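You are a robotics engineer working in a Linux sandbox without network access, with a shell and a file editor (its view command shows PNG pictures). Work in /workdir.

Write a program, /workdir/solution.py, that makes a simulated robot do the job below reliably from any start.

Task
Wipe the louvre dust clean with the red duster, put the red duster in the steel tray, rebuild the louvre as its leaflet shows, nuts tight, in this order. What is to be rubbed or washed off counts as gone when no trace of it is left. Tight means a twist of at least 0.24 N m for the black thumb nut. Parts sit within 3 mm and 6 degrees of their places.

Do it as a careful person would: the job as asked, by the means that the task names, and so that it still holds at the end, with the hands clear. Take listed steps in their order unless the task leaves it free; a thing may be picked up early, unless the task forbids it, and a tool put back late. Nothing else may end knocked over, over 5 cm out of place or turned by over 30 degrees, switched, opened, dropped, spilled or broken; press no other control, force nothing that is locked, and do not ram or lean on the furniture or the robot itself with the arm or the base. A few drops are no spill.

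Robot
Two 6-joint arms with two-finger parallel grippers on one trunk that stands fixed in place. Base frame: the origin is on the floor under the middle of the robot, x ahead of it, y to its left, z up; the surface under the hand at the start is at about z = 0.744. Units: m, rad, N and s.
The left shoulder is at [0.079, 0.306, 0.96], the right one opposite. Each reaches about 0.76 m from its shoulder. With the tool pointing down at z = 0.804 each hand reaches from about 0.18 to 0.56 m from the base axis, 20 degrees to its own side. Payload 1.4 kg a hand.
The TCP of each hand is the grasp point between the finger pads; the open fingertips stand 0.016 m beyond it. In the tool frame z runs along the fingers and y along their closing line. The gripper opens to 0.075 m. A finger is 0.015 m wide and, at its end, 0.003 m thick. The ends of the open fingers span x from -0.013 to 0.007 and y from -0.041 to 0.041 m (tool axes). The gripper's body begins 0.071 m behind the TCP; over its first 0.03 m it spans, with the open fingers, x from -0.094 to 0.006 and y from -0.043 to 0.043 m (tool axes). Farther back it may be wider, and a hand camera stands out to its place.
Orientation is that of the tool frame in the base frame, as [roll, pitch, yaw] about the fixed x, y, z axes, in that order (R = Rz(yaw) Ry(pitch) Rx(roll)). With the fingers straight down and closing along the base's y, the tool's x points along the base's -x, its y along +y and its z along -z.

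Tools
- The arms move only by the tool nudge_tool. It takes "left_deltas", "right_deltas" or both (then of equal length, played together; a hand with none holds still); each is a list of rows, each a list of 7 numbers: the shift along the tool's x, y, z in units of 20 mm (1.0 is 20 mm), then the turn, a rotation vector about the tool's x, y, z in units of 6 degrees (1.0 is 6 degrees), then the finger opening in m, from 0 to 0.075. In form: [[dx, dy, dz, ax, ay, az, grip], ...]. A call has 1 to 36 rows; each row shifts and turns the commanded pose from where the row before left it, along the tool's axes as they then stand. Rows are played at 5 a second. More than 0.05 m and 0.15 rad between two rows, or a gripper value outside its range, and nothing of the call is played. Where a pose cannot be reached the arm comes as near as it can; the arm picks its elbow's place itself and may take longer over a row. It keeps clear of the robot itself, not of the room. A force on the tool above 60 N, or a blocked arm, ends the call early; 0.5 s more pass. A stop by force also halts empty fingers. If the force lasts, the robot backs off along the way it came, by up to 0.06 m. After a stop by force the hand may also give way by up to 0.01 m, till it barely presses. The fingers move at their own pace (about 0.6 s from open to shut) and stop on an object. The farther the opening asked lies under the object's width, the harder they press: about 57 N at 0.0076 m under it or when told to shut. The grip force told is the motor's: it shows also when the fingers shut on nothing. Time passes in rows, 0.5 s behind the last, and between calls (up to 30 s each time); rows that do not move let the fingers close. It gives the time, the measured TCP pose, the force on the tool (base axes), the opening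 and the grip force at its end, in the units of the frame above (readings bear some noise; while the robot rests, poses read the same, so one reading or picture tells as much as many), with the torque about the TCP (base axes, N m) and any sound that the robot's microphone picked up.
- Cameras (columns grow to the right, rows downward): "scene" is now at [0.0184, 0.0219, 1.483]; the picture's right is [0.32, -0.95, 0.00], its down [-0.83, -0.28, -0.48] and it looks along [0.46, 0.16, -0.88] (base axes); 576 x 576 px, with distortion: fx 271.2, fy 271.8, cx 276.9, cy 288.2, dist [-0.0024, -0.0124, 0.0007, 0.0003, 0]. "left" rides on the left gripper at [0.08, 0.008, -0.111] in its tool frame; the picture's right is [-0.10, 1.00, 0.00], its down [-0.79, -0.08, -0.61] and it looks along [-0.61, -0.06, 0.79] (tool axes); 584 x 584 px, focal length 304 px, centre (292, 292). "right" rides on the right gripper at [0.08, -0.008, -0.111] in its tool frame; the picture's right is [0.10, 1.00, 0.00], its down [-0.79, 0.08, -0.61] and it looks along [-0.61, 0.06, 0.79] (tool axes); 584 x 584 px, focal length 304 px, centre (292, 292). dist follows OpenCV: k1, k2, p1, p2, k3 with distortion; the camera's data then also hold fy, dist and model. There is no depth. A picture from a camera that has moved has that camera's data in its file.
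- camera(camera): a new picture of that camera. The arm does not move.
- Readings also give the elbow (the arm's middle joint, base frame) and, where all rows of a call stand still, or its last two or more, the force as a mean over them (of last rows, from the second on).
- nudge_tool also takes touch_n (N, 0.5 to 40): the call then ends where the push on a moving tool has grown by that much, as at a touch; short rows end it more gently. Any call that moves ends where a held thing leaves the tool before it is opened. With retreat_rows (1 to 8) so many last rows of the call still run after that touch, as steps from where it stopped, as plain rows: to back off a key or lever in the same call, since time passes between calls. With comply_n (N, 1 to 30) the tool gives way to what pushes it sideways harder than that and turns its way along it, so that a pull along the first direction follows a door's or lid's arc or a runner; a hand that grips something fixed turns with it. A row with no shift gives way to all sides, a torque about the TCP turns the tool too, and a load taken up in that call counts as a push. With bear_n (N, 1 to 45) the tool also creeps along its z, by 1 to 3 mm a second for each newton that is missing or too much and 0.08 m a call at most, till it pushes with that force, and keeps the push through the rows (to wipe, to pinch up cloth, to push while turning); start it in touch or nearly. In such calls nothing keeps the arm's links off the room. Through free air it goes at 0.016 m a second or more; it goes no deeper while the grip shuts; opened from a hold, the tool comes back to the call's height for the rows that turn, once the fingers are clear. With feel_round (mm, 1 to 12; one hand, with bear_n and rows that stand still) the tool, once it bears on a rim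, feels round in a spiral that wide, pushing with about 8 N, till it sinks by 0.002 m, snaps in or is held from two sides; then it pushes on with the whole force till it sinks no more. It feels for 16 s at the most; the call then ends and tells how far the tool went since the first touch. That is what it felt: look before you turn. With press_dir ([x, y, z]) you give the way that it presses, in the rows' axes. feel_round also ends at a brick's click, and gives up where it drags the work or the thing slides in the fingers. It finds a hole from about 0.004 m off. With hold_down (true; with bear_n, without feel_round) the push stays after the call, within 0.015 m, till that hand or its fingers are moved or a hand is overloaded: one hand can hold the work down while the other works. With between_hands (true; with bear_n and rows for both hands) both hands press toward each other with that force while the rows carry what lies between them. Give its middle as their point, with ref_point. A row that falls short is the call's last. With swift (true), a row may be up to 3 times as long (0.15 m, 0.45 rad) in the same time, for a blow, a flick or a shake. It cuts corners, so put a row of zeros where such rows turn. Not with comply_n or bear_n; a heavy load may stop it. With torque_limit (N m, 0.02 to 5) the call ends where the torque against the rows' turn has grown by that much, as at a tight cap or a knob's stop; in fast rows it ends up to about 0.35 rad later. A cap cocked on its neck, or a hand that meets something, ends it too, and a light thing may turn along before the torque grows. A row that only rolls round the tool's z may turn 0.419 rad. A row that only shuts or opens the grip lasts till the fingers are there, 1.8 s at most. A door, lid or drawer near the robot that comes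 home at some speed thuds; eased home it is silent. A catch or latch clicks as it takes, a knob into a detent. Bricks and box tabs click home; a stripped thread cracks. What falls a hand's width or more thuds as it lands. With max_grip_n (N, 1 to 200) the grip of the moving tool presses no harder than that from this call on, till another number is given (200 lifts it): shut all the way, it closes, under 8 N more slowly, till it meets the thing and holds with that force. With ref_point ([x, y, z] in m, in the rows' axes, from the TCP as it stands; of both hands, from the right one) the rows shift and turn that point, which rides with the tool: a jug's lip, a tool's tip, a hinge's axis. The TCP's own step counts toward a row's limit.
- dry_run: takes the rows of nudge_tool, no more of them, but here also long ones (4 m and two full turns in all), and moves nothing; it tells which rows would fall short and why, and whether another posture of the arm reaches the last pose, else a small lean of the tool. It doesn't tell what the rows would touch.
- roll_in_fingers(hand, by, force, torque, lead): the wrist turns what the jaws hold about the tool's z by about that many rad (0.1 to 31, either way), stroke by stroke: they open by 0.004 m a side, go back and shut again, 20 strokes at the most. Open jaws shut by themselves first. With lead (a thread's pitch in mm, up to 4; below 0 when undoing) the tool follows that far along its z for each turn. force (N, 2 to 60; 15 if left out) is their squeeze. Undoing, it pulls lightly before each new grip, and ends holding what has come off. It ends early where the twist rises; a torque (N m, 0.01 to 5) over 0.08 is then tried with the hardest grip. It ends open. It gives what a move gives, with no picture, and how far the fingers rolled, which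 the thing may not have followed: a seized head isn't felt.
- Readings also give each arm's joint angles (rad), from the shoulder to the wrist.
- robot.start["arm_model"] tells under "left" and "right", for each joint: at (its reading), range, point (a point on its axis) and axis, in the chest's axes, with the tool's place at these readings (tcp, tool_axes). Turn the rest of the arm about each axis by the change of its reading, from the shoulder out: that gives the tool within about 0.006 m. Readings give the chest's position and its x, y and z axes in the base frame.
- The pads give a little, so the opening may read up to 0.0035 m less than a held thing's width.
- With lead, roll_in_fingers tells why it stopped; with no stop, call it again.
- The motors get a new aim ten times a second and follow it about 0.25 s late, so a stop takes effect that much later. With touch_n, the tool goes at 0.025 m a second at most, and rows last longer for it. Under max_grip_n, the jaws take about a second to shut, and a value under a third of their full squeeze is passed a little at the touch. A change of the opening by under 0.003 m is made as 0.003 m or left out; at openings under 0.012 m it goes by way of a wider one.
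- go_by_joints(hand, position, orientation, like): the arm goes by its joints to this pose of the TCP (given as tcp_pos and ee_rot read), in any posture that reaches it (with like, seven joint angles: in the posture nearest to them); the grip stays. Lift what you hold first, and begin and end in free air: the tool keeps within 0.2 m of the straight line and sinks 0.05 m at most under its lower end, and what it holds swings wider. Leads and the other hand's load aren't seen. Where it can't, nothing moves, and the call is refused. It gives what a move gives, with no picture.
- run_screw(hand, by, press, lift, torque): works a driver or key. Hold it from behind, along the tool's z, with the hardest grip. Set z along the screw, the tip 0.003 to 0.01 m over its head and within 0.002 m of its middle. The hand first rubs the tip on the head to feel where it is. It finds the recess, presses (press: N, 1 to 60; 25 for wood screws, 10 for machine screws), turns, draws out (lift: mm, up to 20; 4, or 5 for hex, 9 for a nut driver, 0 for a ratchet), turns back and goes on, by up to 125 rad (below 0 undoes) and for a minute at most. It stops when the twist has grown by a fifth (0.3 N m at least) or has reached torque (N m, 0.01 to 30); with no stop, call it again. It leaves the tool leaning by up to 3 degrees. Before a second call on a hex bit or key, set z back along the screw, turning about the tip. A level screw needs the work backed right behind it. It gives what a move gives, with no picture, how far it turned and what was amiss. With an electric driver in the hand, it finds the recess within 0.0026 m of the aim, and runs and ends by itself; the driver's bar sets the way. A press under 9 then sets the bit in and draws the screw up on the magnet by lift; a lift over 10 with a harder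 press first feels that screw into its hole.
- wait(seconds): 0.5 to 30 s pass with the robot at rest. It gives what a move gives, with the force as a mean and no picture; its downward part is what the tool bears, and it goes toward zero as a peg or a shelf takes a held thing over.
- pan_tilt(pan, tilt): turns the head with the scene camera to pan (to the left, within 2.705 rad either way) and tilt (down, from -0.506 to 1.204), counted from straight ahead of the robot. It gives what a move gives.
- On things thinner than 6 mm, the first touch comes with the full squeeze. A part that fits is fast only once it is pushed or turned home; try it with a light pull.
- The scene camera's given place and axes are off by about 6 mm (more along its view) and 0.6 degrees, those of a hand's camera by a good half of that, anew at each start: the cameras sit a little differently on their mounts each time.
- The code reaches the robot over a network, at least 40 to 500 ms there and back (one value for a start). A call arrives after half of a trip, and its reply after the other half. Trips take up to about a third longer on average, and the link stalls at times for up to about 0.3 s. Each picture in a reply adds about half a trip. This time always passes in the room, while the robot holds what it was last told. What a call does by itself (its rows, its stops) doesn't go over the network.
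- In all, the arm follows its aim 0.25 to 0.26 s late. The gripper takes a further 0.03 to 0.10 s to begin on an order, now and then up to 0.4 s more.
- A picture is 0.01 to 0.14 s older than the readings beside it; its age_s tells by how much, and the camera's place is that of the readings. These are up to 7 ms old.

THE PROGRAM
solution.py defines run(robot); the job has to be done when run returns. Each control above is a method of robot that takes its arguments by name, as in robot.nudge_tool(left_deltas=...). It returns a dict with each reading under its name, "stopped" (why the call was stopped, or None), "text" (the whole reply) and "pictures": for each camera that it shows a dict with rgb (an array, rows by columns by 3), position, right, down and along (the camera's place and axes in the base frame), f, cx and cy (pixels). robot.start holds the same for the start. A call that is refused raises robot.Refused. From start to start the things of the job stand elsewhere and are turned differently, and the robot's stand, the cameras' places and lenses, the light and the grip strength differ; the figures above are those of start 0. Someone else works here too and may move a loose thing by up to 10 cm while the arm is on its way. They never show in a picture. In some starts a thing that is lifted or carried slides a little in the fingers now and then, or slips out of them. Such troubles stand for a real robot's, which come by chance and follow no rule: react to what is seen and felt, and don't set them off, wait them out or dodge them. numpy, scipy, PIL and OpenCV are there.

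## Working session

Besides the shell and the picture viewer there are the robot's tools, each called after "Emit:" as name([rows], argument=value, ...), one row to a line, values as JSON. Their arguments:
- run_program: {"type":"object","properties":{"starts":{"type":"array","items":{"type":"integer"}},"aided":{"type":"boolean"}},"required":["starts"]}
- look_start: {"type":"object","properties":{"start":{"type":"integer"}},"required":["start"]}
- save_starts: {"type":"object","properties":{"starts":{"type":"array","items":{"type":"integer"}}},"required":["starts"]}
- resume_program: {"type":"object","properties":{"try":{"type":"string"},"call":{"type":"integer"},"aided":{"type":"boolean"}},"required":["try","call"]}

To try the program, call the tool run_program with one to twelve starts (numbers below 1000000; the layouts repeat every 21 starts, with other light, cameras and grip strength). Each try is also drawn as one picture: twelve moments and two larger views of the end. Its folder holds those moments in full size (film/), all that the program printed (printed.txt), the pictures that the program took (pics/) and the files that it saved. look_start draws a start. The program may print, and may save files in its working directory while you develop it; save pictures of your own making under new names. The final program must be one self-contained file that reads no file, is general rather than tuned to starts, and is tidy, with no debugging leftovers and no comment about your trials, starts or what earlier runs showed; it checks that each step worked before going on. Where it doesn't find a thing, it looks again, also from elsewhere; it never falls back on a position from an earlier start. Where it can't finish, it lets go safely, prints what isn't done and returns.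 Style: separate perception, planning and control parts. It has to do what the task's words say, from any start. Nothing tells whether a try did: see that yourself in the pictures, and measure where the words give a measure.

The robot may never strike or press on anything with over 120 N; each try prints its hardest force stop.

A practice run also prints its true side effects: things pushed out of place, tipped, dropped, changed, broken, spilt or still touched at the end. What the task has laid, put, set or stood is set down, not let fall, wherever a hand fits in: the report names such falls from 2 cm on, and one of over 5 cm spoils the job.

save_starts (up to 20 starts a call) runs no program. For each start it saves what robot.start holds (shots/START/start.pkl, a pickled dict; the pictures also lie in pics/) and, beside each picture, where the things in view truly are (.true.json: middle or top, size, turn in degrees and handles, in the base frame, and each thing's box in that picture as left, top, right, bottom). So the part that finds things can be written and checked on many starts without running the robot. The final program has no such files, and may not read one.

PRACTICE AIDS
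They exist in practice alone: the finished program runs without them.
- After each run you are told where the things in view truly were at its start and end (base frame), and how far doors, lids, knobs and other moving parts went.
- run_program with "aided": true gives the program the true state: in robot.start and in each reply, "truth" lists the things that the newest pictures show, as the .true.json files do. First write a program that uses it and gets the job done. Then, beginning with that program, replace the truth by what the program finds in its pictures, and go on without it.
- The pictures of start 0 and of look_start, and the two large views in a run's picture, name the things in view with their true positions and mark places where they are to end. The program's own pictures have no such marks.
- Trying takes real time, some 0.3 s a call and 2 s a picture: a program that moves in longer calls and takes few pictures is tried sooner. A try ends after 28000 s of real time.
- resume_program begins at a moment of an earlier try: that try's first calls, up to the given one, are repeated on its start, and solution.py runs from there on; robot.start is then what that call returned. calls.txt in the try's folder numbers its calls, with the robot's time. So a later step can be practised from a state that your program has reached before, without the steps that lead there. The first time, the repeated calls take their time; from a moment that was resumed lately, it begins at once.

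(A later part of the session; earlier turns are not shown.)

Emit:
run_program(starts=[137,138,139,124,127], aided=true)

```text
start 137: the program ran to its end; ended at 650 s after 415 calls; force stops 0; side effects: none; picture: runs/041_start137/film.png
truly, at the start (base frame, m): red duster middle [0.577, -0.028, 0.764], its own corners [[0.589, 0.031, 0.754], [0.53, 0.031, 0.746], [0.564, -0.08, 0.747], [0.64, 0.017, 0.749]], 27% lying open; louvre dust middle [0.521, 0.237, 0.782], turned -95.0 degrees; steel tray top [0.318, -0.22, 0.749], turned -91.0 degrees; washed vane middle [0.406, 0.577, 0.766], turned -93.0 degrees; washed vane middle [0.405, 0.551, 0.766], turned -93.0 degrees; washed vane middle [0.404, 0.525, 0.766], turned -93.0 degrees; washed vane middle [0.402, 0.499, 0.766], turned -93.0 degrees; washed vane middle [0.401, 0.473, 0.766], turned -93.0 degrees; washed vane middle [0.322, 0.018, 0.766], turned -93.0 degrees; washed vane middle [0.321, -0.008, 0.766], turned -93.0 degrees; washed vane middle [0.32, -0.034, 0.766], turned -93.0 degrees; washed vane middle [0.318, -0.059, 0.766], turned -93.0 degrees; tie bar middle [0.656, 0.35, 0.753], turned 81.0 degrees; trim strip middle [0.474, 0.682, 0.76], turned -5.0 degrees; trim strip middle [0.469, 0.622, 0.76], turned -5.0 degrees; black thumb nut middle [0.379, 0.261, 0.752], turned 121.0 degrees
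truly, at the end (base frame, m): red duster middle [0.577, -0.028, 0.764], its own corners [[0.589, 0.031, 0.754], [0.53, 0.031, 0.746], [0.564, -0.08, 0.747], [0.64, 0.017, 0.749]], 27% lying open; louvre dust middle [0.521, 0.237, 0.782], turned -95.0 degrees; steel tray top [0.318, -0.22, 0.749], turned -91.0 degrees; washed vane middle [0.406, 0.577, 0.766], turned -93.0 degrees; washed vane middle [0.405, 0.551, 0.766], turned -93.0 degrees; washed vane middle [0.404, 0.525, 0.766], turned -93.0 degrees; washed vane middle [0.402, 0.499, 0.766], turned -93.0 degrees; washed vane middle [0.401, 0.473, 0.766], turned -93.0 degrees; washed vane middle [0.322, 0.018, 0.766], turned -93.0 degrees; washed vane middle [0.321, -0.008, 0.766], turned -93.0 degrees; washed vane middle [0.32, -0.034, 0.766], turned -93.0 degrees; washed vane middle [0.318, -0.059, 0.766], turned -93.0 degrees; tie bar middle [0.656, 0.35, 0.753], turned 81.0 degrees; trim strip middle [0.474, 0.682, 0.76], turned -5.0 degrees; trim strip middle [0.469, 0.622, 0.76], turned -5.0 degrees; black thumb nut middle [0.463, 0.093, 0.8], turned 96.0 degrees

start 138: the program ran to its end; ended at 672 s after 430 calls; force stops 0; side effects: none; picture: runs/041_start138/film.png
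truly, at the start (base frame, m): red duster middle [0.709, -0.143, 0.751], its own corners [[0.623, -0.098, 0.769], [0.692, -0.176, 0.74], [0.661, -0.212, 0.736], [0.731, -0.139, 0.736]], 27% lying open; louvre dust middle [0.599, 0.078, 0.772], turned -79.0 degrees; steel tray top [0.547, -0.408, 0.739], turned -88.0 degrees; washed vane middle [0.419, 0.366, 0.756], turned -91.0 degrees; washed vane middle [0.419, 0.34, 0.756], turned -91.0 degrees; washed vane middle [0.419, 0.314, 0.756], turned -91.0 degrees; washed vane middle [0.418, 0.288, 0.756], turned -91.0 degrees; washed vane middle [0.418, 0.262, 0.756], turned -91.0 degrees; washed vane middle [0.474, -0.19, 0.756], turned -73.0 degrees; washed vane middle [0.482, -0.215, 0.756], turned -73.0 degrees; washed vane middle [0.489, -0.24, 0.756], turned -73.0 degrees; washed vane middle [0.496, -0.265, 0.756], turned -73.0 degrees; tie bar middle [0.681, 0.174, 0.743], turned 116.0 degrees; trim strip middle [0.434, 0.521, 0.75], turned 9.0 degrees; trim strip middle [0.444, 0.462, 0.75], turned 9.0 degrees; black thumb nut middle [0.472, 0.02, 0.741], turned 100.0 degrees
truly, at the end (base frame, m): red duster middle [0.709, -0.143, 0.751], its own corners [[0.623, -0.098, 0.769], [0.692, -0.176, 0.74], [0.661, -0.212, 0.736], [0.731, -0.139, 0.736]], 27% lying open; louvre dust middle [0.599, 0.078, 0.772], turned -79.0 degrees; washed vane middle [0.419, 0.366, 0.756], turned -91.0 degrees; washed vane middle [0.419, 0.34, 0.756], turned -91.0 degrees; washed vane middle [0.419, 0.314, 0.756], turned -91.0 degrees; washed vane middle [0.418, 0.288, 0.756], turned -91.0 degrees; washed vane middle [0.418, 0.262, 0.756], turned -91.0 degrees; washed vane middle [0.474, -0.19, 0.756], turned -73.0 degrees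; washed vane middle [0.482, -0.215, 0.756], turned -73.0 degrees; washed vane middle [0.489, -0.24, 0.756], turned -73.0 degrees; washed vane middle [0.496, -0.265, 0.756], turned -73.0 degrees; tie bar middle [0.681, 0.174, 0.743], turned 116.0 degrees; trim strip middle [0.434, 0.521, 0.75], turned 9.0 degrees; trim strip middle [0.444, 0.462, 0.75], turned 9.0 degrees; black thumb nut middle [0.537, 0.29, 0.741], turned 128.0 degrees; black thumb nut middle [0.47, 0.59, 0.741], turned -45.0 degrees

start 139: the program ran to its end; ended at 671 s after 387 calls; force stops 0; side effects: none; picture: runs/041_start139/film.png
truly, at the start (base frame, m): red duster middle [0.49, -0.432, 0.762], its own corners [[0.479, -0.394, 0.741], [0.42, -0.403, 0.746], [0.492, -0.489, 0.746], [0.521, -0.402, 0.748]], 22% lying open; louvre dust middle [0.479, -0.126, 0.777], turned -99.0 degrees; steel tray top [0.308, -0.564, 0.745], turned -80.0 degrees; washed vane middle [0.343, 0.228, 0.761], turned -96.0 degrees; washed vane middle [0.34, 0.202, 0.761], turned -96.0 degrees; washed vane middle [0.337, 0.176, 0.761], turned -96.0 degrees; washed vane middle [0.334, 0.151, 0.761], turned -96.0 degrees; washed vane middle [0.331, 0.125, 0.761], turned -96.0 degrees; washed vane middle [0.26, -0.325, 0.761], turned -101.0 degrees; washed vane middle [0.255, -0.35, 0.761], turned -101.0 degrees; washed vane middle [0.251, -0.376, 0.761], turned -101.0 degrees; washed vane middle [0.246, -0.401, 0.761], turned -101.0 degrees; tie bar middle [0.561, -0.162, 0.749], turned -99.0 degrees; trim strip middle [0.456, 0.33, 0.756], turned -5.0 degrees; trim strip middle [0.451, 0.27, 0.756], turned -5.0 degrees; black thumb nut middle [0.537, 0.423, 0.747], turned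 -156.0 degrees
truly, at the end (base frame, m): red duster middle [0.49, -0.432, 0.762], its own corners [[0.479, -0.394, 0.741], [0.42, -0.403, 0.746], [0.492, -0.489, 0.746], [0.521, -0.402, 0.748]], 22% lying open; louvre dust middle [0.479, -0.126, 0.777], turned -99.0 degrees; washed vane middle [0.343, 0.228, 0.761], turned -96.0 degrees; washed vane middle [0.34, 0.202, 0.761], turned -96.0 degrees; washed vane middle [0.337, 0.176, 0.761], turned -96.0 degrees; washed vane middle [0.334, 0.151, 0.761], turned -96.0 degrees; washed vane middle [0.331, 0.125, 0.761], turned -96.0 degrees; washed vane middle [0.26, -0.325, 0.761], turned -101.0 degrees; washed vane middle [0.255, -0.35, 0.761], turned -101.0 degrees; washed vane middle [0.251, -0.376, 0.761], turned -101.0 degrees; washed vane middle [0.246, -0.401, 0.761], turned -101.0 degrees; tie bar middle [0.561, -0.162, 0.749], turned -99.0 degrees; trim strip middle [0.456, 0.33, 0.756], turned -5.0 degrees; trim strip middle [0.451, 0.27, 0.756], turned -5.0 degrees; black thumb nut middle [0.537, 0.423, 0.747], turned -156.0 degrees; black thumb nut middle [0.392, -0.334, 0.747], turned 104.0 degrees

start 124: the program ran to its end; ended at 662 s after 381 calls; force stops 0; side effects: none; picture: runs/041_start124/film.png
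truly, at the start (base frame, m): red duster middle [0.576, 0.027, 0.745], its own corners [[0.504, 0.051, 0.736], [0.484, -0.009, 0.733], [0.534, -0.027, 0.732], [0.598, 0.059, 0.732]], 35% lying open; louvre dust middle [0.476, 0.282, 0.767], turned -87.0 degrees; steel tray top [0.402, -0.204, 0.735], turned -95.0 degrees; washed vane middle [0.302, 0.601, 0.752], turned -87.0 degrees; washed vane middle [0.304, 0.575, 0.752], turned -87.0 degrees; washed vane middle [0.305, 0.549, 0.752], turned -87.0 degrees; washed vane middle [0.306, 0.523, 0.752], turned -87.0 degrees; washed vane middle [0.307, 0.497, 0.752], turned -87.0 degrees; washed vane middle [0.309, 0.042, 0.752], turned -94.0 degrees; washed vane middle [0.307, 0.016, 0.752], turned -94.0 degrees; washed vane middle [0.305, -0.01, 0.752], turned -94.0 degrees; washed vane middle [0.303, -0.035, 0.752], turned -94.0 degrees; tie bar middle [0.555, 0.228, 0.739], turned -92.0 degrees; trim strip middle [0.433, 0.754, 0.746], turned 15.0 degrees; trim strip middle [0.449, 0.696, 0.746], turned 15.0 degrees; black thumb nut middle [0.495, 0.559, 0.737], turned -74.0 degrees
truly, at the end (base frame, m): red duster middle [0.576, 0.027, 0.745], its own corners [[0.504, 0.051, 0.736], [0.484, -0.009, 0.733], [0.534, -0.027, 0.732], [0.598, 0.059, 0.732]], 35% lying open; steel tray top [0.402, -0.204, 0.735], turned -95.0 degrees; washed vane middle [0.302, 0.601, 0.752], turned -87.0 degrees; washed vane middle [0.304, 0.575, 0.752], turned -87.0 degrees; washed vane middle [0.305, 0.549, 0.752], turned -87.0 degrees; washed vane middle [0.306, 0.523, 0.752], turned -87.0 degrees; washed vane middle [0.307, 0.497, 0.752], turned -87.0 degrees; washed vane middle [0.309, 0.042, 0.752], turned -94.0 degrees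; washed vane middle [0.307, 0.016, 0.752], turned -94.0 degrees; washed vane middle [0.305, -0.01, 0.752], turned -94.0 degrees; washed vane middle [0.303, -0.035, 0.752], turned -94.0 degrees; tie bar middle [0.555, 0.228, 0.739], turned -92.0 degrees; trim strip middle [0.433, 0.754, 0.746], turned 15.0 degrees; trim strip middle [0.449, 0.696, 0.746], turned 15.0 degrees; black thumb nut middle [0.495, 0.559, 0.737], turned -74.0 degrees; black thumb nut middle [0.432, 0.0, 0.737], turned -166.0 degrees

start 127: the program ran to its end; ended at 699 s after 382 calls; force stops 0; side effects: none; picture: runs/041_start127/film.png
truly, at the start (base frame, m): red duster middle [0.685, 0.098, 0.742], its own corners [[0.643, 0.043, 0.739], [0.676, 0.103, 0.766], [0.673, 0.021, 0.742], [0.683, 0.042, 0.735]], 32% lying open; louvre dust middle [0.542, 0.354, 0.768], turned -79.0 degrees; steel tray top [0.553, -0.125, 0.735], turned -79.0 degrees; washed vane middle [0.331, 0.639, 0.752], turned -81.0 degrees; washed vane middle [0.335, 0.613, 0.752], turned -81.0 degrees; washed vane middle [0.339, 0.588, 0.752], turned -81.0 degrees; washed vane middle [0.343, 0.562, 0.752], turned -81.0 degrees; washed vane middle [0.348, 0.536, 0.752], turned -81.0 degrees; washed vane middle [0.422, 0.084, 0.752], turned -78.0 degrees; washed vane middle [0.427, 0.059, 0.752], turned -78.0 degrees; washed vane middle [0.433, 0.034, 0.752], turned -78.0 degrees; washed vane middle [0.438, 0.008, 0.752], turned -78.0 degrees; tie bar middle [0.609, 0.365, 0.739], turned -82.0 degrees; trim strip middle [0.464, 0.775, 0.746], turned 28.0 degrees; black thumb nut middle [0.4, 0.3, 0.738], turned -63.0 degrees; black thumb nut middle [0.413, 0.377, 0.738], turned 164.0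 degrees
truly, at the end (base frame, m): red duster middle [0.685, 0.098, 0.742], its own corners [[0.643, 0.043, 0.739], [0.676, 0.103, 0.766], [0.673, 0.021, 0.742], [0.683, 0.042, 0.735]], 32% lying open; louvre dust middle [0.542, 0.354, 0.768], turned -79.0 degrees; steel tray top [0.553, -0.125, 0.735], turned -79.0 degrees; washed vane middle [0.331, 0.639, 0.752], turned -81.0 degrees; washed vane middle [0.335, 0.613, 0.752], turned -81.0 degrees; washed vane middle [0.339, 0.588, 0.752], turned -81.0 degrees; washed vane middle [0.343, 0.562, 0.752], turned -81.0 degrees; washed vane middle [0.348, 0.536, 0.752], turned -81.0 degrees; washed vane middle [0.422, 0.084, 0.752], turned -78.0 degrees; washed vane middle [0.427, 0.059, 0.752], turned -78.0 degrees; washed vane middle [0.433, 0.034, 0.752], turned -78.0 degrees; washed vane middle [0.438, 0.008, 0.752], turned -78.0 degrees; tie bar middle [0.609, 0.365, 0.739], turned -82.0 degrees; trim strip middle [0.435, 0.828, 0.746], turned 28.0 degrees; trim strip middle [0.464, 0.775, 0.746], turned 28.0 degrees; black thumb nut middle [0.4, 0.3, 0.738], turned -63.0 degrees
```

```bash
cd /workdir && grep -h RESULT runs/041*/log.txt | awk '{print $3,$4}' | sort | uniq -c | tr '\n' ' '; python dev/t56.py 041; echo; grep -c Traceback runs/041*/log.txt
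```

```text
      2 G in       1 G off      17 G top       8 H in       2 H off      14 H top       1 I in      25 I top       1 J in      28 J top       7 K in      24 K top      11 L in       2 L off      17 L top 
 124 t10 r386: JT10.3 LT10.9 LT10.6 JT10.2 KT10.4 GT10.7 KT10.6 HT11.1 
 124 t10 r411: JT10.8 JT10.7 KT10.4 JT10.3 LT10.8 GT10.2 IT9.9 K+(1.2,1.7) 
 124 t0 r228: JT10.6 GT10.6 HT10.7 GT10.5 H+(0.7,-1.3) K+(1.9,-0.2) I+(1.3,0.5) LT10.8 
 124 t10 r260: KT10.8 KT10.6 HT10.7 GT10.3 LT10.8 JT10.7 KT10.8 L+(0.3,2.0) 
 127 t10 r448: JT14.2 KT13.9 GT14.0 HT14.1 IT13.9 HT13.1 KT13.0 HT13.0 
 127 t10 r478: KT12.1 JT11.9 JT11.9 LT11.9 GT13.9 JT11.4 JT15.9 LT15.5 
 127 t10 r281: L+(0.6,-0.8) KT11.4 L+(0.8,-0.8) JT11.4 JT11.6 HT11.5 HT11.5 GT11.4 
 127 t10 r324: KT11.1 KT11.1 KT10.9 JT11.2 L+(0.7,0.7) JT11.4 LT11.3 IT11.4 
 137 t10 r433: KT10.3 HT10.8 L+(1.2,-1.4) KT10.4 GT10.3 IT9.9 GT9.6 JT9.8 
 137 t10 r456: JT10.9 L+(0.8,-1.1) G+(1.1,0.7) K+(1.0,0.9) J+(0.8,0.1) L+(0.6,0.2) K+(1.3,1.3) K+(1.1,1.7) 
 137 t19 r267: LT10.0 IT10.0 GO5.3 HT10.1 IT9.9 H+(3.2,0.7) GT10.4 H+(2.7,0.1) 
 137 t10 r302: KT10.6 LT10.5 HT10.6 IT10.3 KT10.4 H+(1.8,0.7) L+(1.7,0.5) KT10.5 
 138 t10 r467: LT11.3 LT11.5 LO2.6 L+(1.3,1.4) HT11.0 JT10.5 IT11.1 JT10.4 
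 138 t30 r571: LT12.6 LT12.4 IT12.1 IT11.9 LT11.4 LT11.4 JT12.5 IT12.6 
 138 t25 r566: IT10.9 KT10.6 HO-0.4 LO6.6 IT11.1 IT11.2 GT11.2 HO1.2 
 138 t20 r405: H+(3.6,0.4) GT10.5 IT10.7 IT12.1 IT12.0 IT11.6 H+(1.7,-0.5) JT11.3 
 139 t15 r472: IT11.0 KT11.1 JT11.0 H+(1.8,0.4) GT11.3 KT11.2 JT10.8 GT11.0 
 139 t25 r340: JT11.8 HT12.1 K+(0.7,1.9) L+(1.6,2.5) IT11.9 IT12.3 HT12.0 H+(1.7,-0.3) 
 139 t10 r412: IT12.6 IT12.5 KT12.3 KT12.3 GT12.4 JT12.3 K+(-0.3,1.0) JT14.3 
 139 t5 r179: LT11.9 IT11.8 KT11.5 JT12.4 GT12.0 L+(0.7,0.7) G+(1.0,0.3) IT11.6 
runs/041_start124/log.txt:0
runs/041_start127/log.txt:0
runs/041_start137/log.txt:0
runs/041_start138/log.txt:0
runs/041_start139/log.txt:0
```

```bash
cd /workdir && for s in 137 127; do grep -E "  (down|swept|upright)|RESULT" runs/041_start$s/log.txt | sed -E 's/^\[[0-9]+\] +//; s/ k 0.*//; s/ +/ /g; s/(down|swept|upright) //; s/\[ /[/g; s/\. / /g; s/\.\]/]/g' | paste - - - - | head -16; done
```

```text
[-8.2 -0.8 10 ] [-11.6 1.2 4 ]t8	[-7.7 -0.8 9.9] [-10.6 1 5 ]t6	[-8.5 -0.4 10.4] [-9.6 0.9 6 ]t0	RESULT K top
[4.9 0 10.4] [4.7 1.3 5 ]t8	[3.4 0.1 10.8] [4.7 1.3 5 ]t6	[5.3 1.2 11 ] [3.7 1.5 6 ]t1	RESULT H top
[0.6 0.1 10 ] [1.6 0.9 5 ]t8	[-1.5 -0.4 5.8] [0.4 0.1 0 ]t7	[1.3 -1.4 3.5] [-0.6 0.2 -1 ]t0	RESULT L in
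[-6.5 -1.8 10 ] [-9.8 -0.1 5 ]t8	[-5.1 -1.2 10.3] [-7.7 0.5 5 ]t6	[-6.5 -1.1 10.4] [-7.7 0.5 6 ]t0	RESULT K top
[-7.2 -0.3 9.9] [-9.6 0.9 5 ]t8	[-6.2 -1 10 ] [-9.6 0.9 5 ]t6	[-7.3 -0.9 10.4] [-8.6 0.7 6 ]t0	RESULT G top
[-2.5 -3.7 9.8] [-3.4 -4.3 5 ]t8	[-2.4 -0.9 10.4] [-4.4 -4.1 5 ]t7	[-2.5 -2.5 10.1] [-4.2 -3.2 6 ]t1	RESULT I top
[-8 -2.1 10.6] [-11.3 -2.9 6 ]t8	[-7.8 -2 9.4] [-11.3 -2.9 5 ]t6	[-8.9 -2.9 9.6] [-10.3 -3.1 5 ]t1	RESULT G top
[-8.3 -1.2 10.3] [-13.1 -1.6 5 ]t12	[-8.8 -1.6 8.8] [-13.1 -1.6 4 ]t10	[-10.1 -2 9.6] [-12.1 -1.7 5 ]t1	RESULT J top
[-8.2 1.1 9.8] [-10.7 1.5 4 ]t12	[-6.6 1.4 10 ] [-9.8 1.9 4 ]t10	[-7.8 1.1 10.9] [-8.5 1.3 6 ]t0	RESULT J top
[5.5 0 10.4] [6.7 0.4 5 ]t8	[-0.1 -0.3 11.5] [1 1.5 6 ]t7	[0.8 -1 4.6] [0.1 1.2 -1 ]t0	RESULT L in
[2.1 -0.5 5.1] [0.1 1.2 -1 ]t0	[2.5 0 4.7] [0.1 1.2 -1 ]t0	[0.8 0.9 4.4] [0.1 1.2 -1 ]t0	RESULT G in
[2.3 0.1 5 ] [0.1 1.2 -1 ]t0	[2.8 0.7 5 ] [0.1 1.2 -1 ]t0	[0.6 0.9 4.5] [0.1 1.2 -2 ]t0	RESULT K in
[3.1 -0.2 4.9] [0.1 1.2 -2 ]t0	[3.3 0.5 4.8] [0.1 1.2 -1 ]t0	[0.5 0.7 4.6] [0.1 1.2 -2 ]t0	RESULT J in
[-2.1 0.9 5.2] [0.1 1.2 -1 ]t0	[-2.2 0.5 5.7] [0.1 1.2 -1 ]t0	[1.2 -0.1 4.7] [0.1 1.2 -1 ]t0	RESULT L in
[2.2 -0.2 5.1] [0.1 1.2 -1 ]t0	[2.7 0.7 4.9] [0.1 1.2 -1 ]t0	[0.8 1.6 4.7] [0.1 1.2 -1 ]t0	RESULT K in
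[2.1 0 5.5] [0.1 1.2 -1 ]t0	[2.6 0.4 5.2] [0.1 1.2 -1 ]t0	[1 1.7 5 ] [0.1 1.2 -1 ]t0	RESULT K in
[-6.2 0.7 13.3] 	[-5.7 1.6 13.3] 	[-6.6 1.6 14.3] 	RESULT J top
[-4.5 1.6 13.5] 	[-3.7 1.1 13.9] 	[-4.3 1.1 14.1] 	RESULT K top
[-5 -0.3 13.4] 	[-4.4 -1 13.9] 	[-6.2 -1.1 14.3] 	RESULT G top
[3.7 -0.5 14.2] 	[2.7 -0.5 15 ] 	[3.5 -0.8 14.7] 	RESULT H top
[0.7 -5.6 13.6] 	[0.7 -2 14.2] 	[0.5 -3 14.5] 	RESULT I top
[5.7 -1.3 13.3] 	[5.1 -0.7 13.7] 	[5.9 -0.9 13.4] 	RESULT H top
[-8.4 1.2 12.2] 	[-7.8 0.8 12.4] 	[-8.6 0.7 13.3] 	RESULT K top
[4.7 0.6 13.2] 	[3.6 -0.4 14.2] 	[5 -0.2 13.8] 	RESULT H top
[-7.5 -0.8 11.1] 	[-6.5 0.5 11.5] 	[-7.3 0.3 11.9] 	RESULT K top
[-4.5 1.5 11.3] 	[-3.6 2.1 11.4] 	[-4.8 1.2 12.1] 	RESULT J top
[-7.1 0.9 10.6] 	[-6.5 2.8 10.5] 	[-7.4 1.6 11.7] 	RESULT J top
[3.1 -0.8 12.2] 	[2 -1.1 12.5] 	[3 -2.1 12.3] 	RESULT L top
[-4.8 -1.6 13.3] 	[-4.1 0.3 13.7] 	[-4.4 -0.1 14 ] 	RESULT G top
[-5.2 0.9 14.6] 	[-2.4 1.5 9.9] 	[-4.5 1.3 10.8] 	RESULT J top
[-2.6 0.5 15.6] 	[-0.9 1.5 15.7] 	[-0.7 1.4 16.4] 	RESULT J top
[3.3 1.7 15.8] 	[2.3 0 16.4] 	[3 -0.3 16.7] 	RESULT L top
```

```bash
cd /workdir && python - <<'E'
s=open('dev/x7.py').read()
i=s.index('def hook(');j=s.index('def _nutloop')
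s=s[:i]+'''def _hex(sp,n):
    p=np.array([(sp*(i+j/2),sp*.866*j) for i in range(-5,6) for j in range(-3,4)]);return p[np.argsort(norm((p-[.3,.01])*[1,1.35]))][:n]
def hook(j,arm,key,hold,name,e):
    point=place_of(inv(hold));tool=key@hold;seat=SEATS[NUT]
    at=lambda:place_of(inv(key)@arm.tool@inv(hold))/MM
    note=lambda w:LOG('  ',w,(at()+e).round(1),_tn(j,j.fitter.grasp.goal))
    R=rot_about(2,heading_to(arm.calibration,place_of(key))) if name=='Q' else key[:3,:3]
    T=lambda x,y,z:shifted(tool,np.stack(np.broadcast_arrays(x,y,z),-1)*MM@R.T)
    pat=dict(P=_hex(1.6,14),Q=[(x,0) for x in (0,1.5,-1.5,3,-3,4.5)],R=_hex(2.8,7))[name]
    for _H['k'],(x,y) in enumerate(pat):
        up=arm.led(np.array([raised(arm.tool,0.006),*T(x,y,np.array([22,25,27,27,26,24,22,20,18.]))]))
        exact=arm.calibration.joints(T(x,y,np.array([22,25,27,27,26,24,22,20,18.])))
        up[1:]=np.where(arm.ROCKING,exact+np.outer(arm.SETTLING,arm.ROCKING),up[1:])
        arm.play(up);note('above')
        a=np.arange(18)*np.pi/3;z=np.linspace(15.5,8.5,18)
        if name=='Q': arm.play(arm.led(T(x,2.5*np.sin(a),z)))
        if name=='R': arm.play(arm.led(T(x+1.5*np.cos(a),y+1.5*np.sin(a),z)))
        arm.press(T(x,y,4.));note('pressed')
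        if _state(arm,tool,point,seat)[0]!='top': break
VAR={k:(k,) for k in 'PQR'}
'''+s[j:]
s=s.replace("'k',0,","'k',_H['k'],").replace("arm.glide(raised(arm.tool,0.02),step=0.008);","arm.glide(raised(arm.tool,0.012),step=0.008);")
open('dev/x8.py','w').write(s)
E
sed -i 's/f"({v\[7\]:.1f},{v\[8\]:.1f})"/w[5]/' dev/t56.py
python dev/build.py log.py job.py "GOON=1" "REPS=7;ERR=(2.5,1.5);WAYS='PQR'" x8.py
```

```text
(no output)
```

Emit:
run_program(starts=[137,138,139,124,120], aided=true)

```text
start 137: the program ran to its end; ended at 872 s after 427 calls; force stops 0; side effects: none; picture: runs/042_start137/film.png
truly, at the start (base frame, m): red duster middle [0.577, -0.028, 0.764], its own corners [[0.589, 0.031, 0.754], [0.53, 0.031, 0.746], [0.564, -0.08, 0.747], [0.64, 0.017, 0.749]], 27% lying open; louvre dust middle [0.521, 0.237, 0.782], turned -95.0 degrees; steel tray top [0.318, -0.22, 0.749], turned -91.0 degrees; washed vane middle [0.406, 0.577, 0.766], turned -93.0 degrees; washed vane middle [0.405, 0.551, 0.766], turned -93.0 degrees; washed vane middle [0.404, 0.525, 0.766], turned -93.0 degrees; washed vane middle [0.402, 0.499, 0.766], turned -93.0 degrees; washed vane middle [0.401, 0.473, 0.766], turned -93.0 degrees; washed vane middle [0.322, 0.018, 0.766], turned -93.0 degrees; washed vane middle [0.321, -0.008, 0.766], turned -93.0 degrees; washed vane middle [0.32, -0.034, 0.766], turned -93.0 degrees; washed vane middle [0.318, -0.059, 0.766], turned -93.0 degrees; tie bar middle [0.656, 0.35, 0.753], turned 81.0 degrees; trim strip middle [0.474, 0.682, 0.76], turned -5.0 degrees; trim strip middle [0.469, 0.622, 0.76], turned -5.0 degrees; black thumb nut middle [0.379, 0.261, 0.752], turned 121.0 degrees
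truly, at the end (base frame, m): red duster middle [0.577, -0.028, 0.764], its own corners [[0.589, 0.031, 0.754], [0.53, 0.031, 0.746], [0.564, -0.08, 0.747], [0.64, 0.017, 0.749]], 27% lying open; louvre dust middle [0.521, 0.237, 0.782], turned -95.0 degrees; steel tray top [0.318, -0.22, 0.749], turned -91.0 degrees; washed vane middle [0.406, 0.577, 0.766], turned -93.0 degrees; washed vane middle [0.405, 0.551, 0.766], turned -93.0 degrees; washed vane middle [0.404, 0.525, 0.766], turned -93.0 degrees; washed vane middle [0.402, 0.499, 0.766], turned -93.0 degrees; washed vane middle [0.401, 0.473, 0.766], turned -93.0 degrees; washed vane middle [0.322, 0.018, 0.766], turned -93.0 degrees; washed vane middle [0.321, -0.008, 0.766], turned -93.0 degrees; washed vane middle [0.32, -0.034, 0.766], turned -93.0 degrees; washed vane middle [0.318, -0.059, 0.766], turned -93.0 degrees; tie bar middle [0.656, 0.35, 0.753], turned 81.0 degrees; trim strip middle [0.474, 0.682, 0.76], turned -5.0 degrees; trim strip middle [0.469, 0.622, 0.76], turned -5.0 degrees; black thumb nut middle [0.447, 0.023, 0.752], turned 101.0 degrees

start 138: the program ran to its end; ended at 1058 s after 539 calls; force stops 0; side effects: none; picture: runs/042_start138/film.png
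truly, at the start (base frame, m): red duster middle [0.709, -0.143, 0.751], its own corners [[0.623, -0.098, 0.769], [0.692, -0.176, 0.74], [0.661, -0.212, 0.736], [0.731, -0.139, 0.736]], 27% lying open; louvre dust middle [0.599, 0.078, 0.772], turned -79.0 degrees; steel tray top [0.547, -0.408, 0.739], turned -88.0 degrees; washed vane middle [0.419, 0.366, 0.756], turned -91.0 degrees; washed vane middle [0.419, 0.34, 0.756], turned -91.0 degrees; washed vane middle [0.419, 0.314, 0.756], turned -91.0 degrees; washed vane middle [0.418, 0.288, 0.756], turned -91.0 degrees; washed vane middle [0.418, 0.262, 0.756], turned -91.0 degrees; washed vane middle [0.474, -0.19, 0.756], turned -73.0 degrees; washed vane middle [0.482, -0.215, 0.756], turned -73.0 degrees; washed vane middle [0.489, -0.24, 0.756], turned -73.0 degrees; washed vane middle [0.496, -0.265, 0.756], turned -73.0 degrees; tie bar middle [0.681, 0.174, 0.743], turned 116.0 degrees; trim strip middle [0.434, 0.521, 0.75], turned 9.0 degrees; trim strip middle [0.444, 0.462, 0.75], turned 9.0 degrees; black thumb nut middle [0.472, 0.02, 0.741], turned 100.0 degrees
truly, at the end (base frame, m): red duster middle [0.709, -0.143, 0.751], its own corners [[0.623, -0.098, 0.769], [0.692, -0.176, 0.74], [0.661, -0.212, 0.736], [0.731, -0.139, 0.736]], 27% lying open; louvre dust middle [0.599, 0.078, 0.772], turned -79.0 degrees; washed vane middle [0.419, 0.366, 0.756], turned -91.0 degrees; washed vane middle [0.419, 0.34, 0.756], turned -91.0 degrees; washed vane middle [0.419, 0.314, 0.756], turned -91.0 degrees; washed vane middle [0.418, 0.288, 0.756], turned -91.0 degrees; washed vane middle [0.418, 0.262, 0.756], turned -91.0 degrees; washed vane middle [0.474, -0.19, 0.756], turned -73.0 degrees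; washed vane middle [0.482, -0.215, 0.756], turned -73.0 degrees; washed vane middle [0.489, -0.24, 0.756], turned -73.0 degrees; washed vane middle [0.496, -0.265, 0.756], turned -73.0 degrees; tie bar middle [0.681, 0.174, 0.743], turned 116.0 degrees; trim strip middle [0.434, 0.521, 0.75], turned 9.0 degrees; trim strip middle [0.444, 0.462, 0.75], turned 9.0 degrees; black thumb nut middle [0.54, 0.29, 0.741], turned 127.0 degrees; black thumb nut middle [0.47, 0.59, 0.741], turned -45.0 degrees

start 139: the program ran to its end; ended at 1052 s after 480 calls; force stops 0; side effects: none; picture: runs/042_start139/film.png
truly, at the start (base frame, m): red duster middle [0.49, -0.432, 0.762], its own corners [[0.479, -0.394, 0.741], [0.42, -0.403, 0.746], [0.492, -0.489, 0.746], [0.521, -0.402, 0.748]], 22% lying open; louvre dust middle [0.479, -0.126, 0.777], turned -99.0 degrees; steel tray top [0.308, -0.564, 0.745], turned -80.0 degrees; washed vane middle [0.343, 0.228, 0.761], turned -96.0 degrees; washed vane middle [0.34, 0.202, 0.761], turned -96.0 degrees; washed vane middle [0.337, 0.176, 0.761], turned -96.0 degrees; washed vane middle [0.334, 0.151, 0.761], turned -96.0 degrees; washed vane middle [0.331, 0.125, 0.761], turned -96.0 degrees; washed vane middle [0.26, -0.325, 0.761], turned -101.0 degrees; washed vane middle [0.255, -0.35, 0.761], turned -101.0 degrees; washed vane middle [0.251, -0.376, 0.761], turned -101.0 degrees; washed vane middle [0.246, -0.401, 0.761], turned -101.0 degrees; tie bar middle [0.561, -0.162, 0.749], turned -99.0 degrees; trim strip middle [0.456, 0.33, 0.756], turned -5.0 degrees; trim strip middle [0.451, 0.27, 0.756], turned -5.0 degrees; black thumb nut middle [0.537, 0.423, 0.747], turned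 -156.0 degrees
truly, at the end (base frame, m): red duster middle [0.49, -0.432, 0.762], its own corners [[0.479, -0.394, 0.741], [0.42, -0.403, 0.746], [0.492, -0.489, 0.746], [0.521, -0.402, 0.748]], 22% lying open; louvre dust middle [0.479, -0.126, 0.777], turned -99.0 degrees; steel tray top [0.308, -0.564, 0.745], turned -80.0 degrees; washed vane middle [0.343, 0.228, 0.761], turned -96.0 degrees; washed vane middle [0.34, 0.202, 0.761], turned -96.0 degrees; washed vane middle [0.337, 0.176, 0.761], turned -96.0 degrees; washed vane middle [0.334, 0.151, 0.761], turned -96.0 degrees; washed vane middle [0.331, 0.125, 0.761], turned -96.0 degrees; washed vane middle [0.26, -0.325, 0.761], turned -101.0 degrees; washed vane middle [0.255, -0.35, 0.761], turned -101.0 degrees; washed vane middle [0.251, -0.376, 0.761], turned -101.0 degrees; washed vane middle [0.246, -0.401, 0.761], turned -101.0 degrees; tie bar middle [0.561, -0.162, 0.749], turned -99.0 degrees; trim strip middle [0.456, 0.33, 0.756], turned -5.0 degrees; trim strip middle [0.451, 0.27, 0.756], turned -5.0 degrees; black thumb nut middle [0.536, 0.069, 0.747], turned -171.0 degrees

start 124: the program ran to its end; ended at 822 s after 400 calls; force stops 0; side effects: none; picture: runs/042_start124/film.png
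truly, at the start (base frame, m): red duster middle [0.576, 0.027, 0.745], its own corners [[0.504, 0.051, 0.736], [0.484, -0.009, 0.733], [0.534, -0.027, 0.732], [0.598, 0.059, 0.732]], 35% lying open; louvre dust middle [0.476, 0.282, 0.767], turned -87.0 degrees; steel tray top [0.402, -0.204, 0.735], turned -95.0 degrees; washed vane middle [0.302, 0.601, 0.752], turned -87.0 degrees; washed vane middle [0.304, 0.575, 0.752], turned -87.0 degrees; washed vane middle [0.305, 0.549, 0.752], turned -87.0 degrees; washed vane middle [0.306, 0.523, 0.752], turned -87.0 degrees; washed vane middle [0.307, 0.497, 0.752], turned -87.0 degrees; washed vane middle [0.309, 0.042, 0.752], turned -94.0 degrees; washed vane middle [0.307, 0.016, 0.752], turned -94.0 degrees; washed vane middle [0.305, -0.01, 0.752], turned -94.0 degrees; washed vane middle [0.303, -0.035, 0.752], turned -94.0 degrees; tie bar middle [0.555, 0.228, 0.739], turned -92.0 degrees; trim strip middle [0.433, 0.754, 0.746], turned 15.0 degrees; trim strip middle [0.449, 0.696, 0.746], turned 15.0 degrees; black thumb nut middle [0.495, 0.559, 0.737], turned -74.0 degrees
truly, at the end (base frame, m): red duster middle [0.576, 0.027, 0.745], its own corners [[0.504, 0.051, 0.736], [0.484, -0.009, 0.733], [0.534, -0.027, 0.732], [0.598, 0.059, 0.732]], 35% lying open; steel tray top [0.402, -0.204, 0.735], turned -95.0 degrees; washed vane middle [0.302, 0.601, 0.752], turned -87.0 degrees; washed vane middle [0.304, 0.575, 0.752], turned -87.0 degrees; washed vane middle [0.305, 0.549, 0.752], turned -87.0 degrees; washed vane middle [0.306, 0.523, 0.752], turned -87.0 degrees; washed vane middle [0.307, 0.497, 0.752], turned -87.0 degrees; washed vane middle [0.309, 0.042, 0.752], turned -94.0 degrees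; washed vane middle [0.307, 0.016, 0.752], turned -94.0 degrees; washed vane middle [0.305, -0.01, 0.752], turned -94.0 degrees; washed vane middle [0.303, -0.035, 0.752], turned -94.0 degrees; tie bar middle [0.555, 0.228, 0.739], turned -92.0 degrees; trim strip middle [0.433, 0.754, 0.746], turned 15.0 degrees; trim strip middle [0.449, 0.696, 0.746], turned 15.0 degrees; black thumb nut middle [0.495, 0.559, 0.737], turned -74.0 degrees; black thumb nut middle [0.432, 0.06, 0.737], turned -161.0 degrees

start 120: the program ran to its end; ended at 1368 s after 555 calls; force stops 0; side effects: none; picture: runs/042_start120/film.png
truly, at the start (base frame, m): red duster middle [0.576, -0.249, 0.751], its own corners [[0.498, -0.22, 0.75], [0.544, -0.289, 0.739], [0.586, -0.342, 0.749], [0.663, -0.223, 0.743]], 43% lying open; louvre dust middle [0.493, 0.041, 0.775], turned -80.0 degrees; steel tray top [0.495, -0.445, 0.742], turned -98.0 degrees; washed vane middle [0.289, 0.339, 0.759], turned -83.0 degrees; washed vane middle [0.292, 0.313, 0.759], turned -83.0 degrees; washed vane middle [0.295, 0.287, 0.759], turned -83.0 degrees; washed vane middle [0.298, 0.261, 0.759], turned -83.0 degrees; washed vane middle [0.302, 0.235, 0.759], turned -83.0 degrees; washed vane middle [0.372, -0.215, 0.759], turned -87.0 degrees; washed vane middle [0.373, -0.241, 0.759], turned -87.0 degrees; washed vane middle [0.375, -0.267, 0.759], turned -87.0 degrees; washed vane middle [0.376, -0.293, 0.759], turned -87.0 degrees; tie bar middle [0.602, 0.007, 0.746], turned -87.0 degrees; trim strip middle [0.338, 0.461, 0.753], turned 10.0 degrees; trim strip middle [0.348, 0.402, 0.753], turned 10.0 degrees; black thumb nut middle [0.446, 0.553, 0.745], turned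 157.0 degrees
truly, at the end (base frame, m): red duster middle [0.576, -0.249, 0.751], its own corners [[0.498, -0.22, 0.75], [0.544, -0.289, 0.739], [0.586, -0.342, 0.749], [0.663, -0.223, 0.743]], 43% lying open; louvre dust middle [0.493, 0.041, 0.775], turned -80.0 degrees; steel tray top [0.495, -0.445, 0.742], turned -98.0 degrees; washed vane middle [0.289, 0.339, 0.759], turned -83.0 degrees; washed vane middle [0.292, 0.313, 0.759], turned -83.0 degrees; washed vane middle [0.295, 0.287, 0.759], turned -83.0 degrees; washed vane middle [0.298, 0.261, 0.759], turned -83.0 degrees; washed vane middle [0.302, 0.235, 0.759], turned -83.0 degrees; washed vane middle [0.372, -0.215, 0.759], turned -87.0 degrees; washed vane middle [0.373, -0.241, 0.759], turned -87.0 degrees; washed vane middle [0.375, -0.267, 0.759], turned -87.0 degrees; washed vane middle [0.376, -0.293, 0.759], turned -87.0 degrees; tie bar middle [0.602, 0.007, 0.746], turned -87.0 degrees; black thumb nut middle [0.446, 0.553, 0.745], turned 157.0 degrees; black thumb nut middle [0.242, 0.511, 0.745], turned 172.0 degrees; black thumb nut middle [0.53, 0.167, 0.745], turned -2.0 degrees
```

```bash
cd /workdir && for w in P Q R; do grep -h "RESULT $w" runs/042*/log.txt | awk '{print $4,$6}' | sort -k1,1 -k2n | uniq -c | tr -s ' \n' ' '; echo; done; python dev/t56.py 042; echo; grep -c "Traceback\|TROUBLE" runs/042*/log.txt
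```

```text
 14 in 0 5 in 1 4 in 2 1 in 3 2 in 4 3 in 5 3 in 6 1 in 7 1 in 10 1 in 11 6 top 13 
 20 in 0 4 in 1 2 in 2 3 in 3 1 off 5 21 top 5 
 16 in 0 6 in 1 4 in 2 2 in 3 3 in 4 4 in 5 1 in 6 1 off 1 11 top 6 

 120 t10 r373: R+4 Q+2 P+11 R+0 R+6 R+0 QT11.9 
 120 t30 r572: QT12.4 R+5 P+1 RT11.7 QT11.8 PT11.6 RT12.1 
 120 t5 r236: P+5 Q+0 R+5 QT10.4 R+0 P+1 R+0 
 120 t10 r496: P+2 RT10.8 R+2 QT11.2 P+10 R+5 Q+0 
 124 t10 r386: P+0 P+4 Q+0 Q+1 P+2 Q+0 P+1 
 124 t10 r410: Q+1 P+0 P+7 R+0 R+1 RT10.2 P+3 
 124 t0 r228: Q+0 R+0 QT10.8 P+4 QT10.6 P+5 Q+0 
 124 t10 r261: R+3 Q+0 PT10.3 Q+0 R+0 Q+0 P+0 
 137 t10 r435: QT10.3 QT10.1 Q+0 R+4 Q+3 R+0 Q+3 
 137 t10 r455: QT11.0 R+2 RT10.7 R+0 Q+0 P+2 QT10.8 
 137 t10 r273: R+2 Q+1 Q+0 P+0 RT10.8 P+2 P+0 
 137 t10 r306: P+0 R+0 P+0 P+5 R+5 Q+0 R+1 
 138 t10 r465: R+4 R+2 PT9.4 Q+0 P+6 QT9.5 R+1 
 138 t30 r567: PT11.2 QT13.0 QT12.8 RT11.8 RT12.7 QT12.4 PT11.5 
 138 t25 r564: R+0 Q+0 Q+0 P+6 R+0 Q+2 PT12.1 
 138 t25 r398: R+0 Q+0 R+1 R+0 P+0 R+3 Q+0 
 139 t15 r474: P+1 R+1 RT11.1 RT11.0 QT10.8 QT11.4 Q+1 
 139 t25 r340: P+0 Q+0 Q+0 QT16.1 QT16.7 RO6.6 QO8.4 
 139 t10 r411: P+0 RT11.2 QT11.0 P+0 QT11.0 P+0 P+6 
 139 t5 r179: R+0 P+0 R+0 R+1 P+0 P+1 Q+3 
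runs/042_start120/log.txt:0
runs/042_start124/log.txt:0
runs/042_start137/log.txt:0
runs/042_start138/log.txt:0
runs/042_start139/log.txt:1
```

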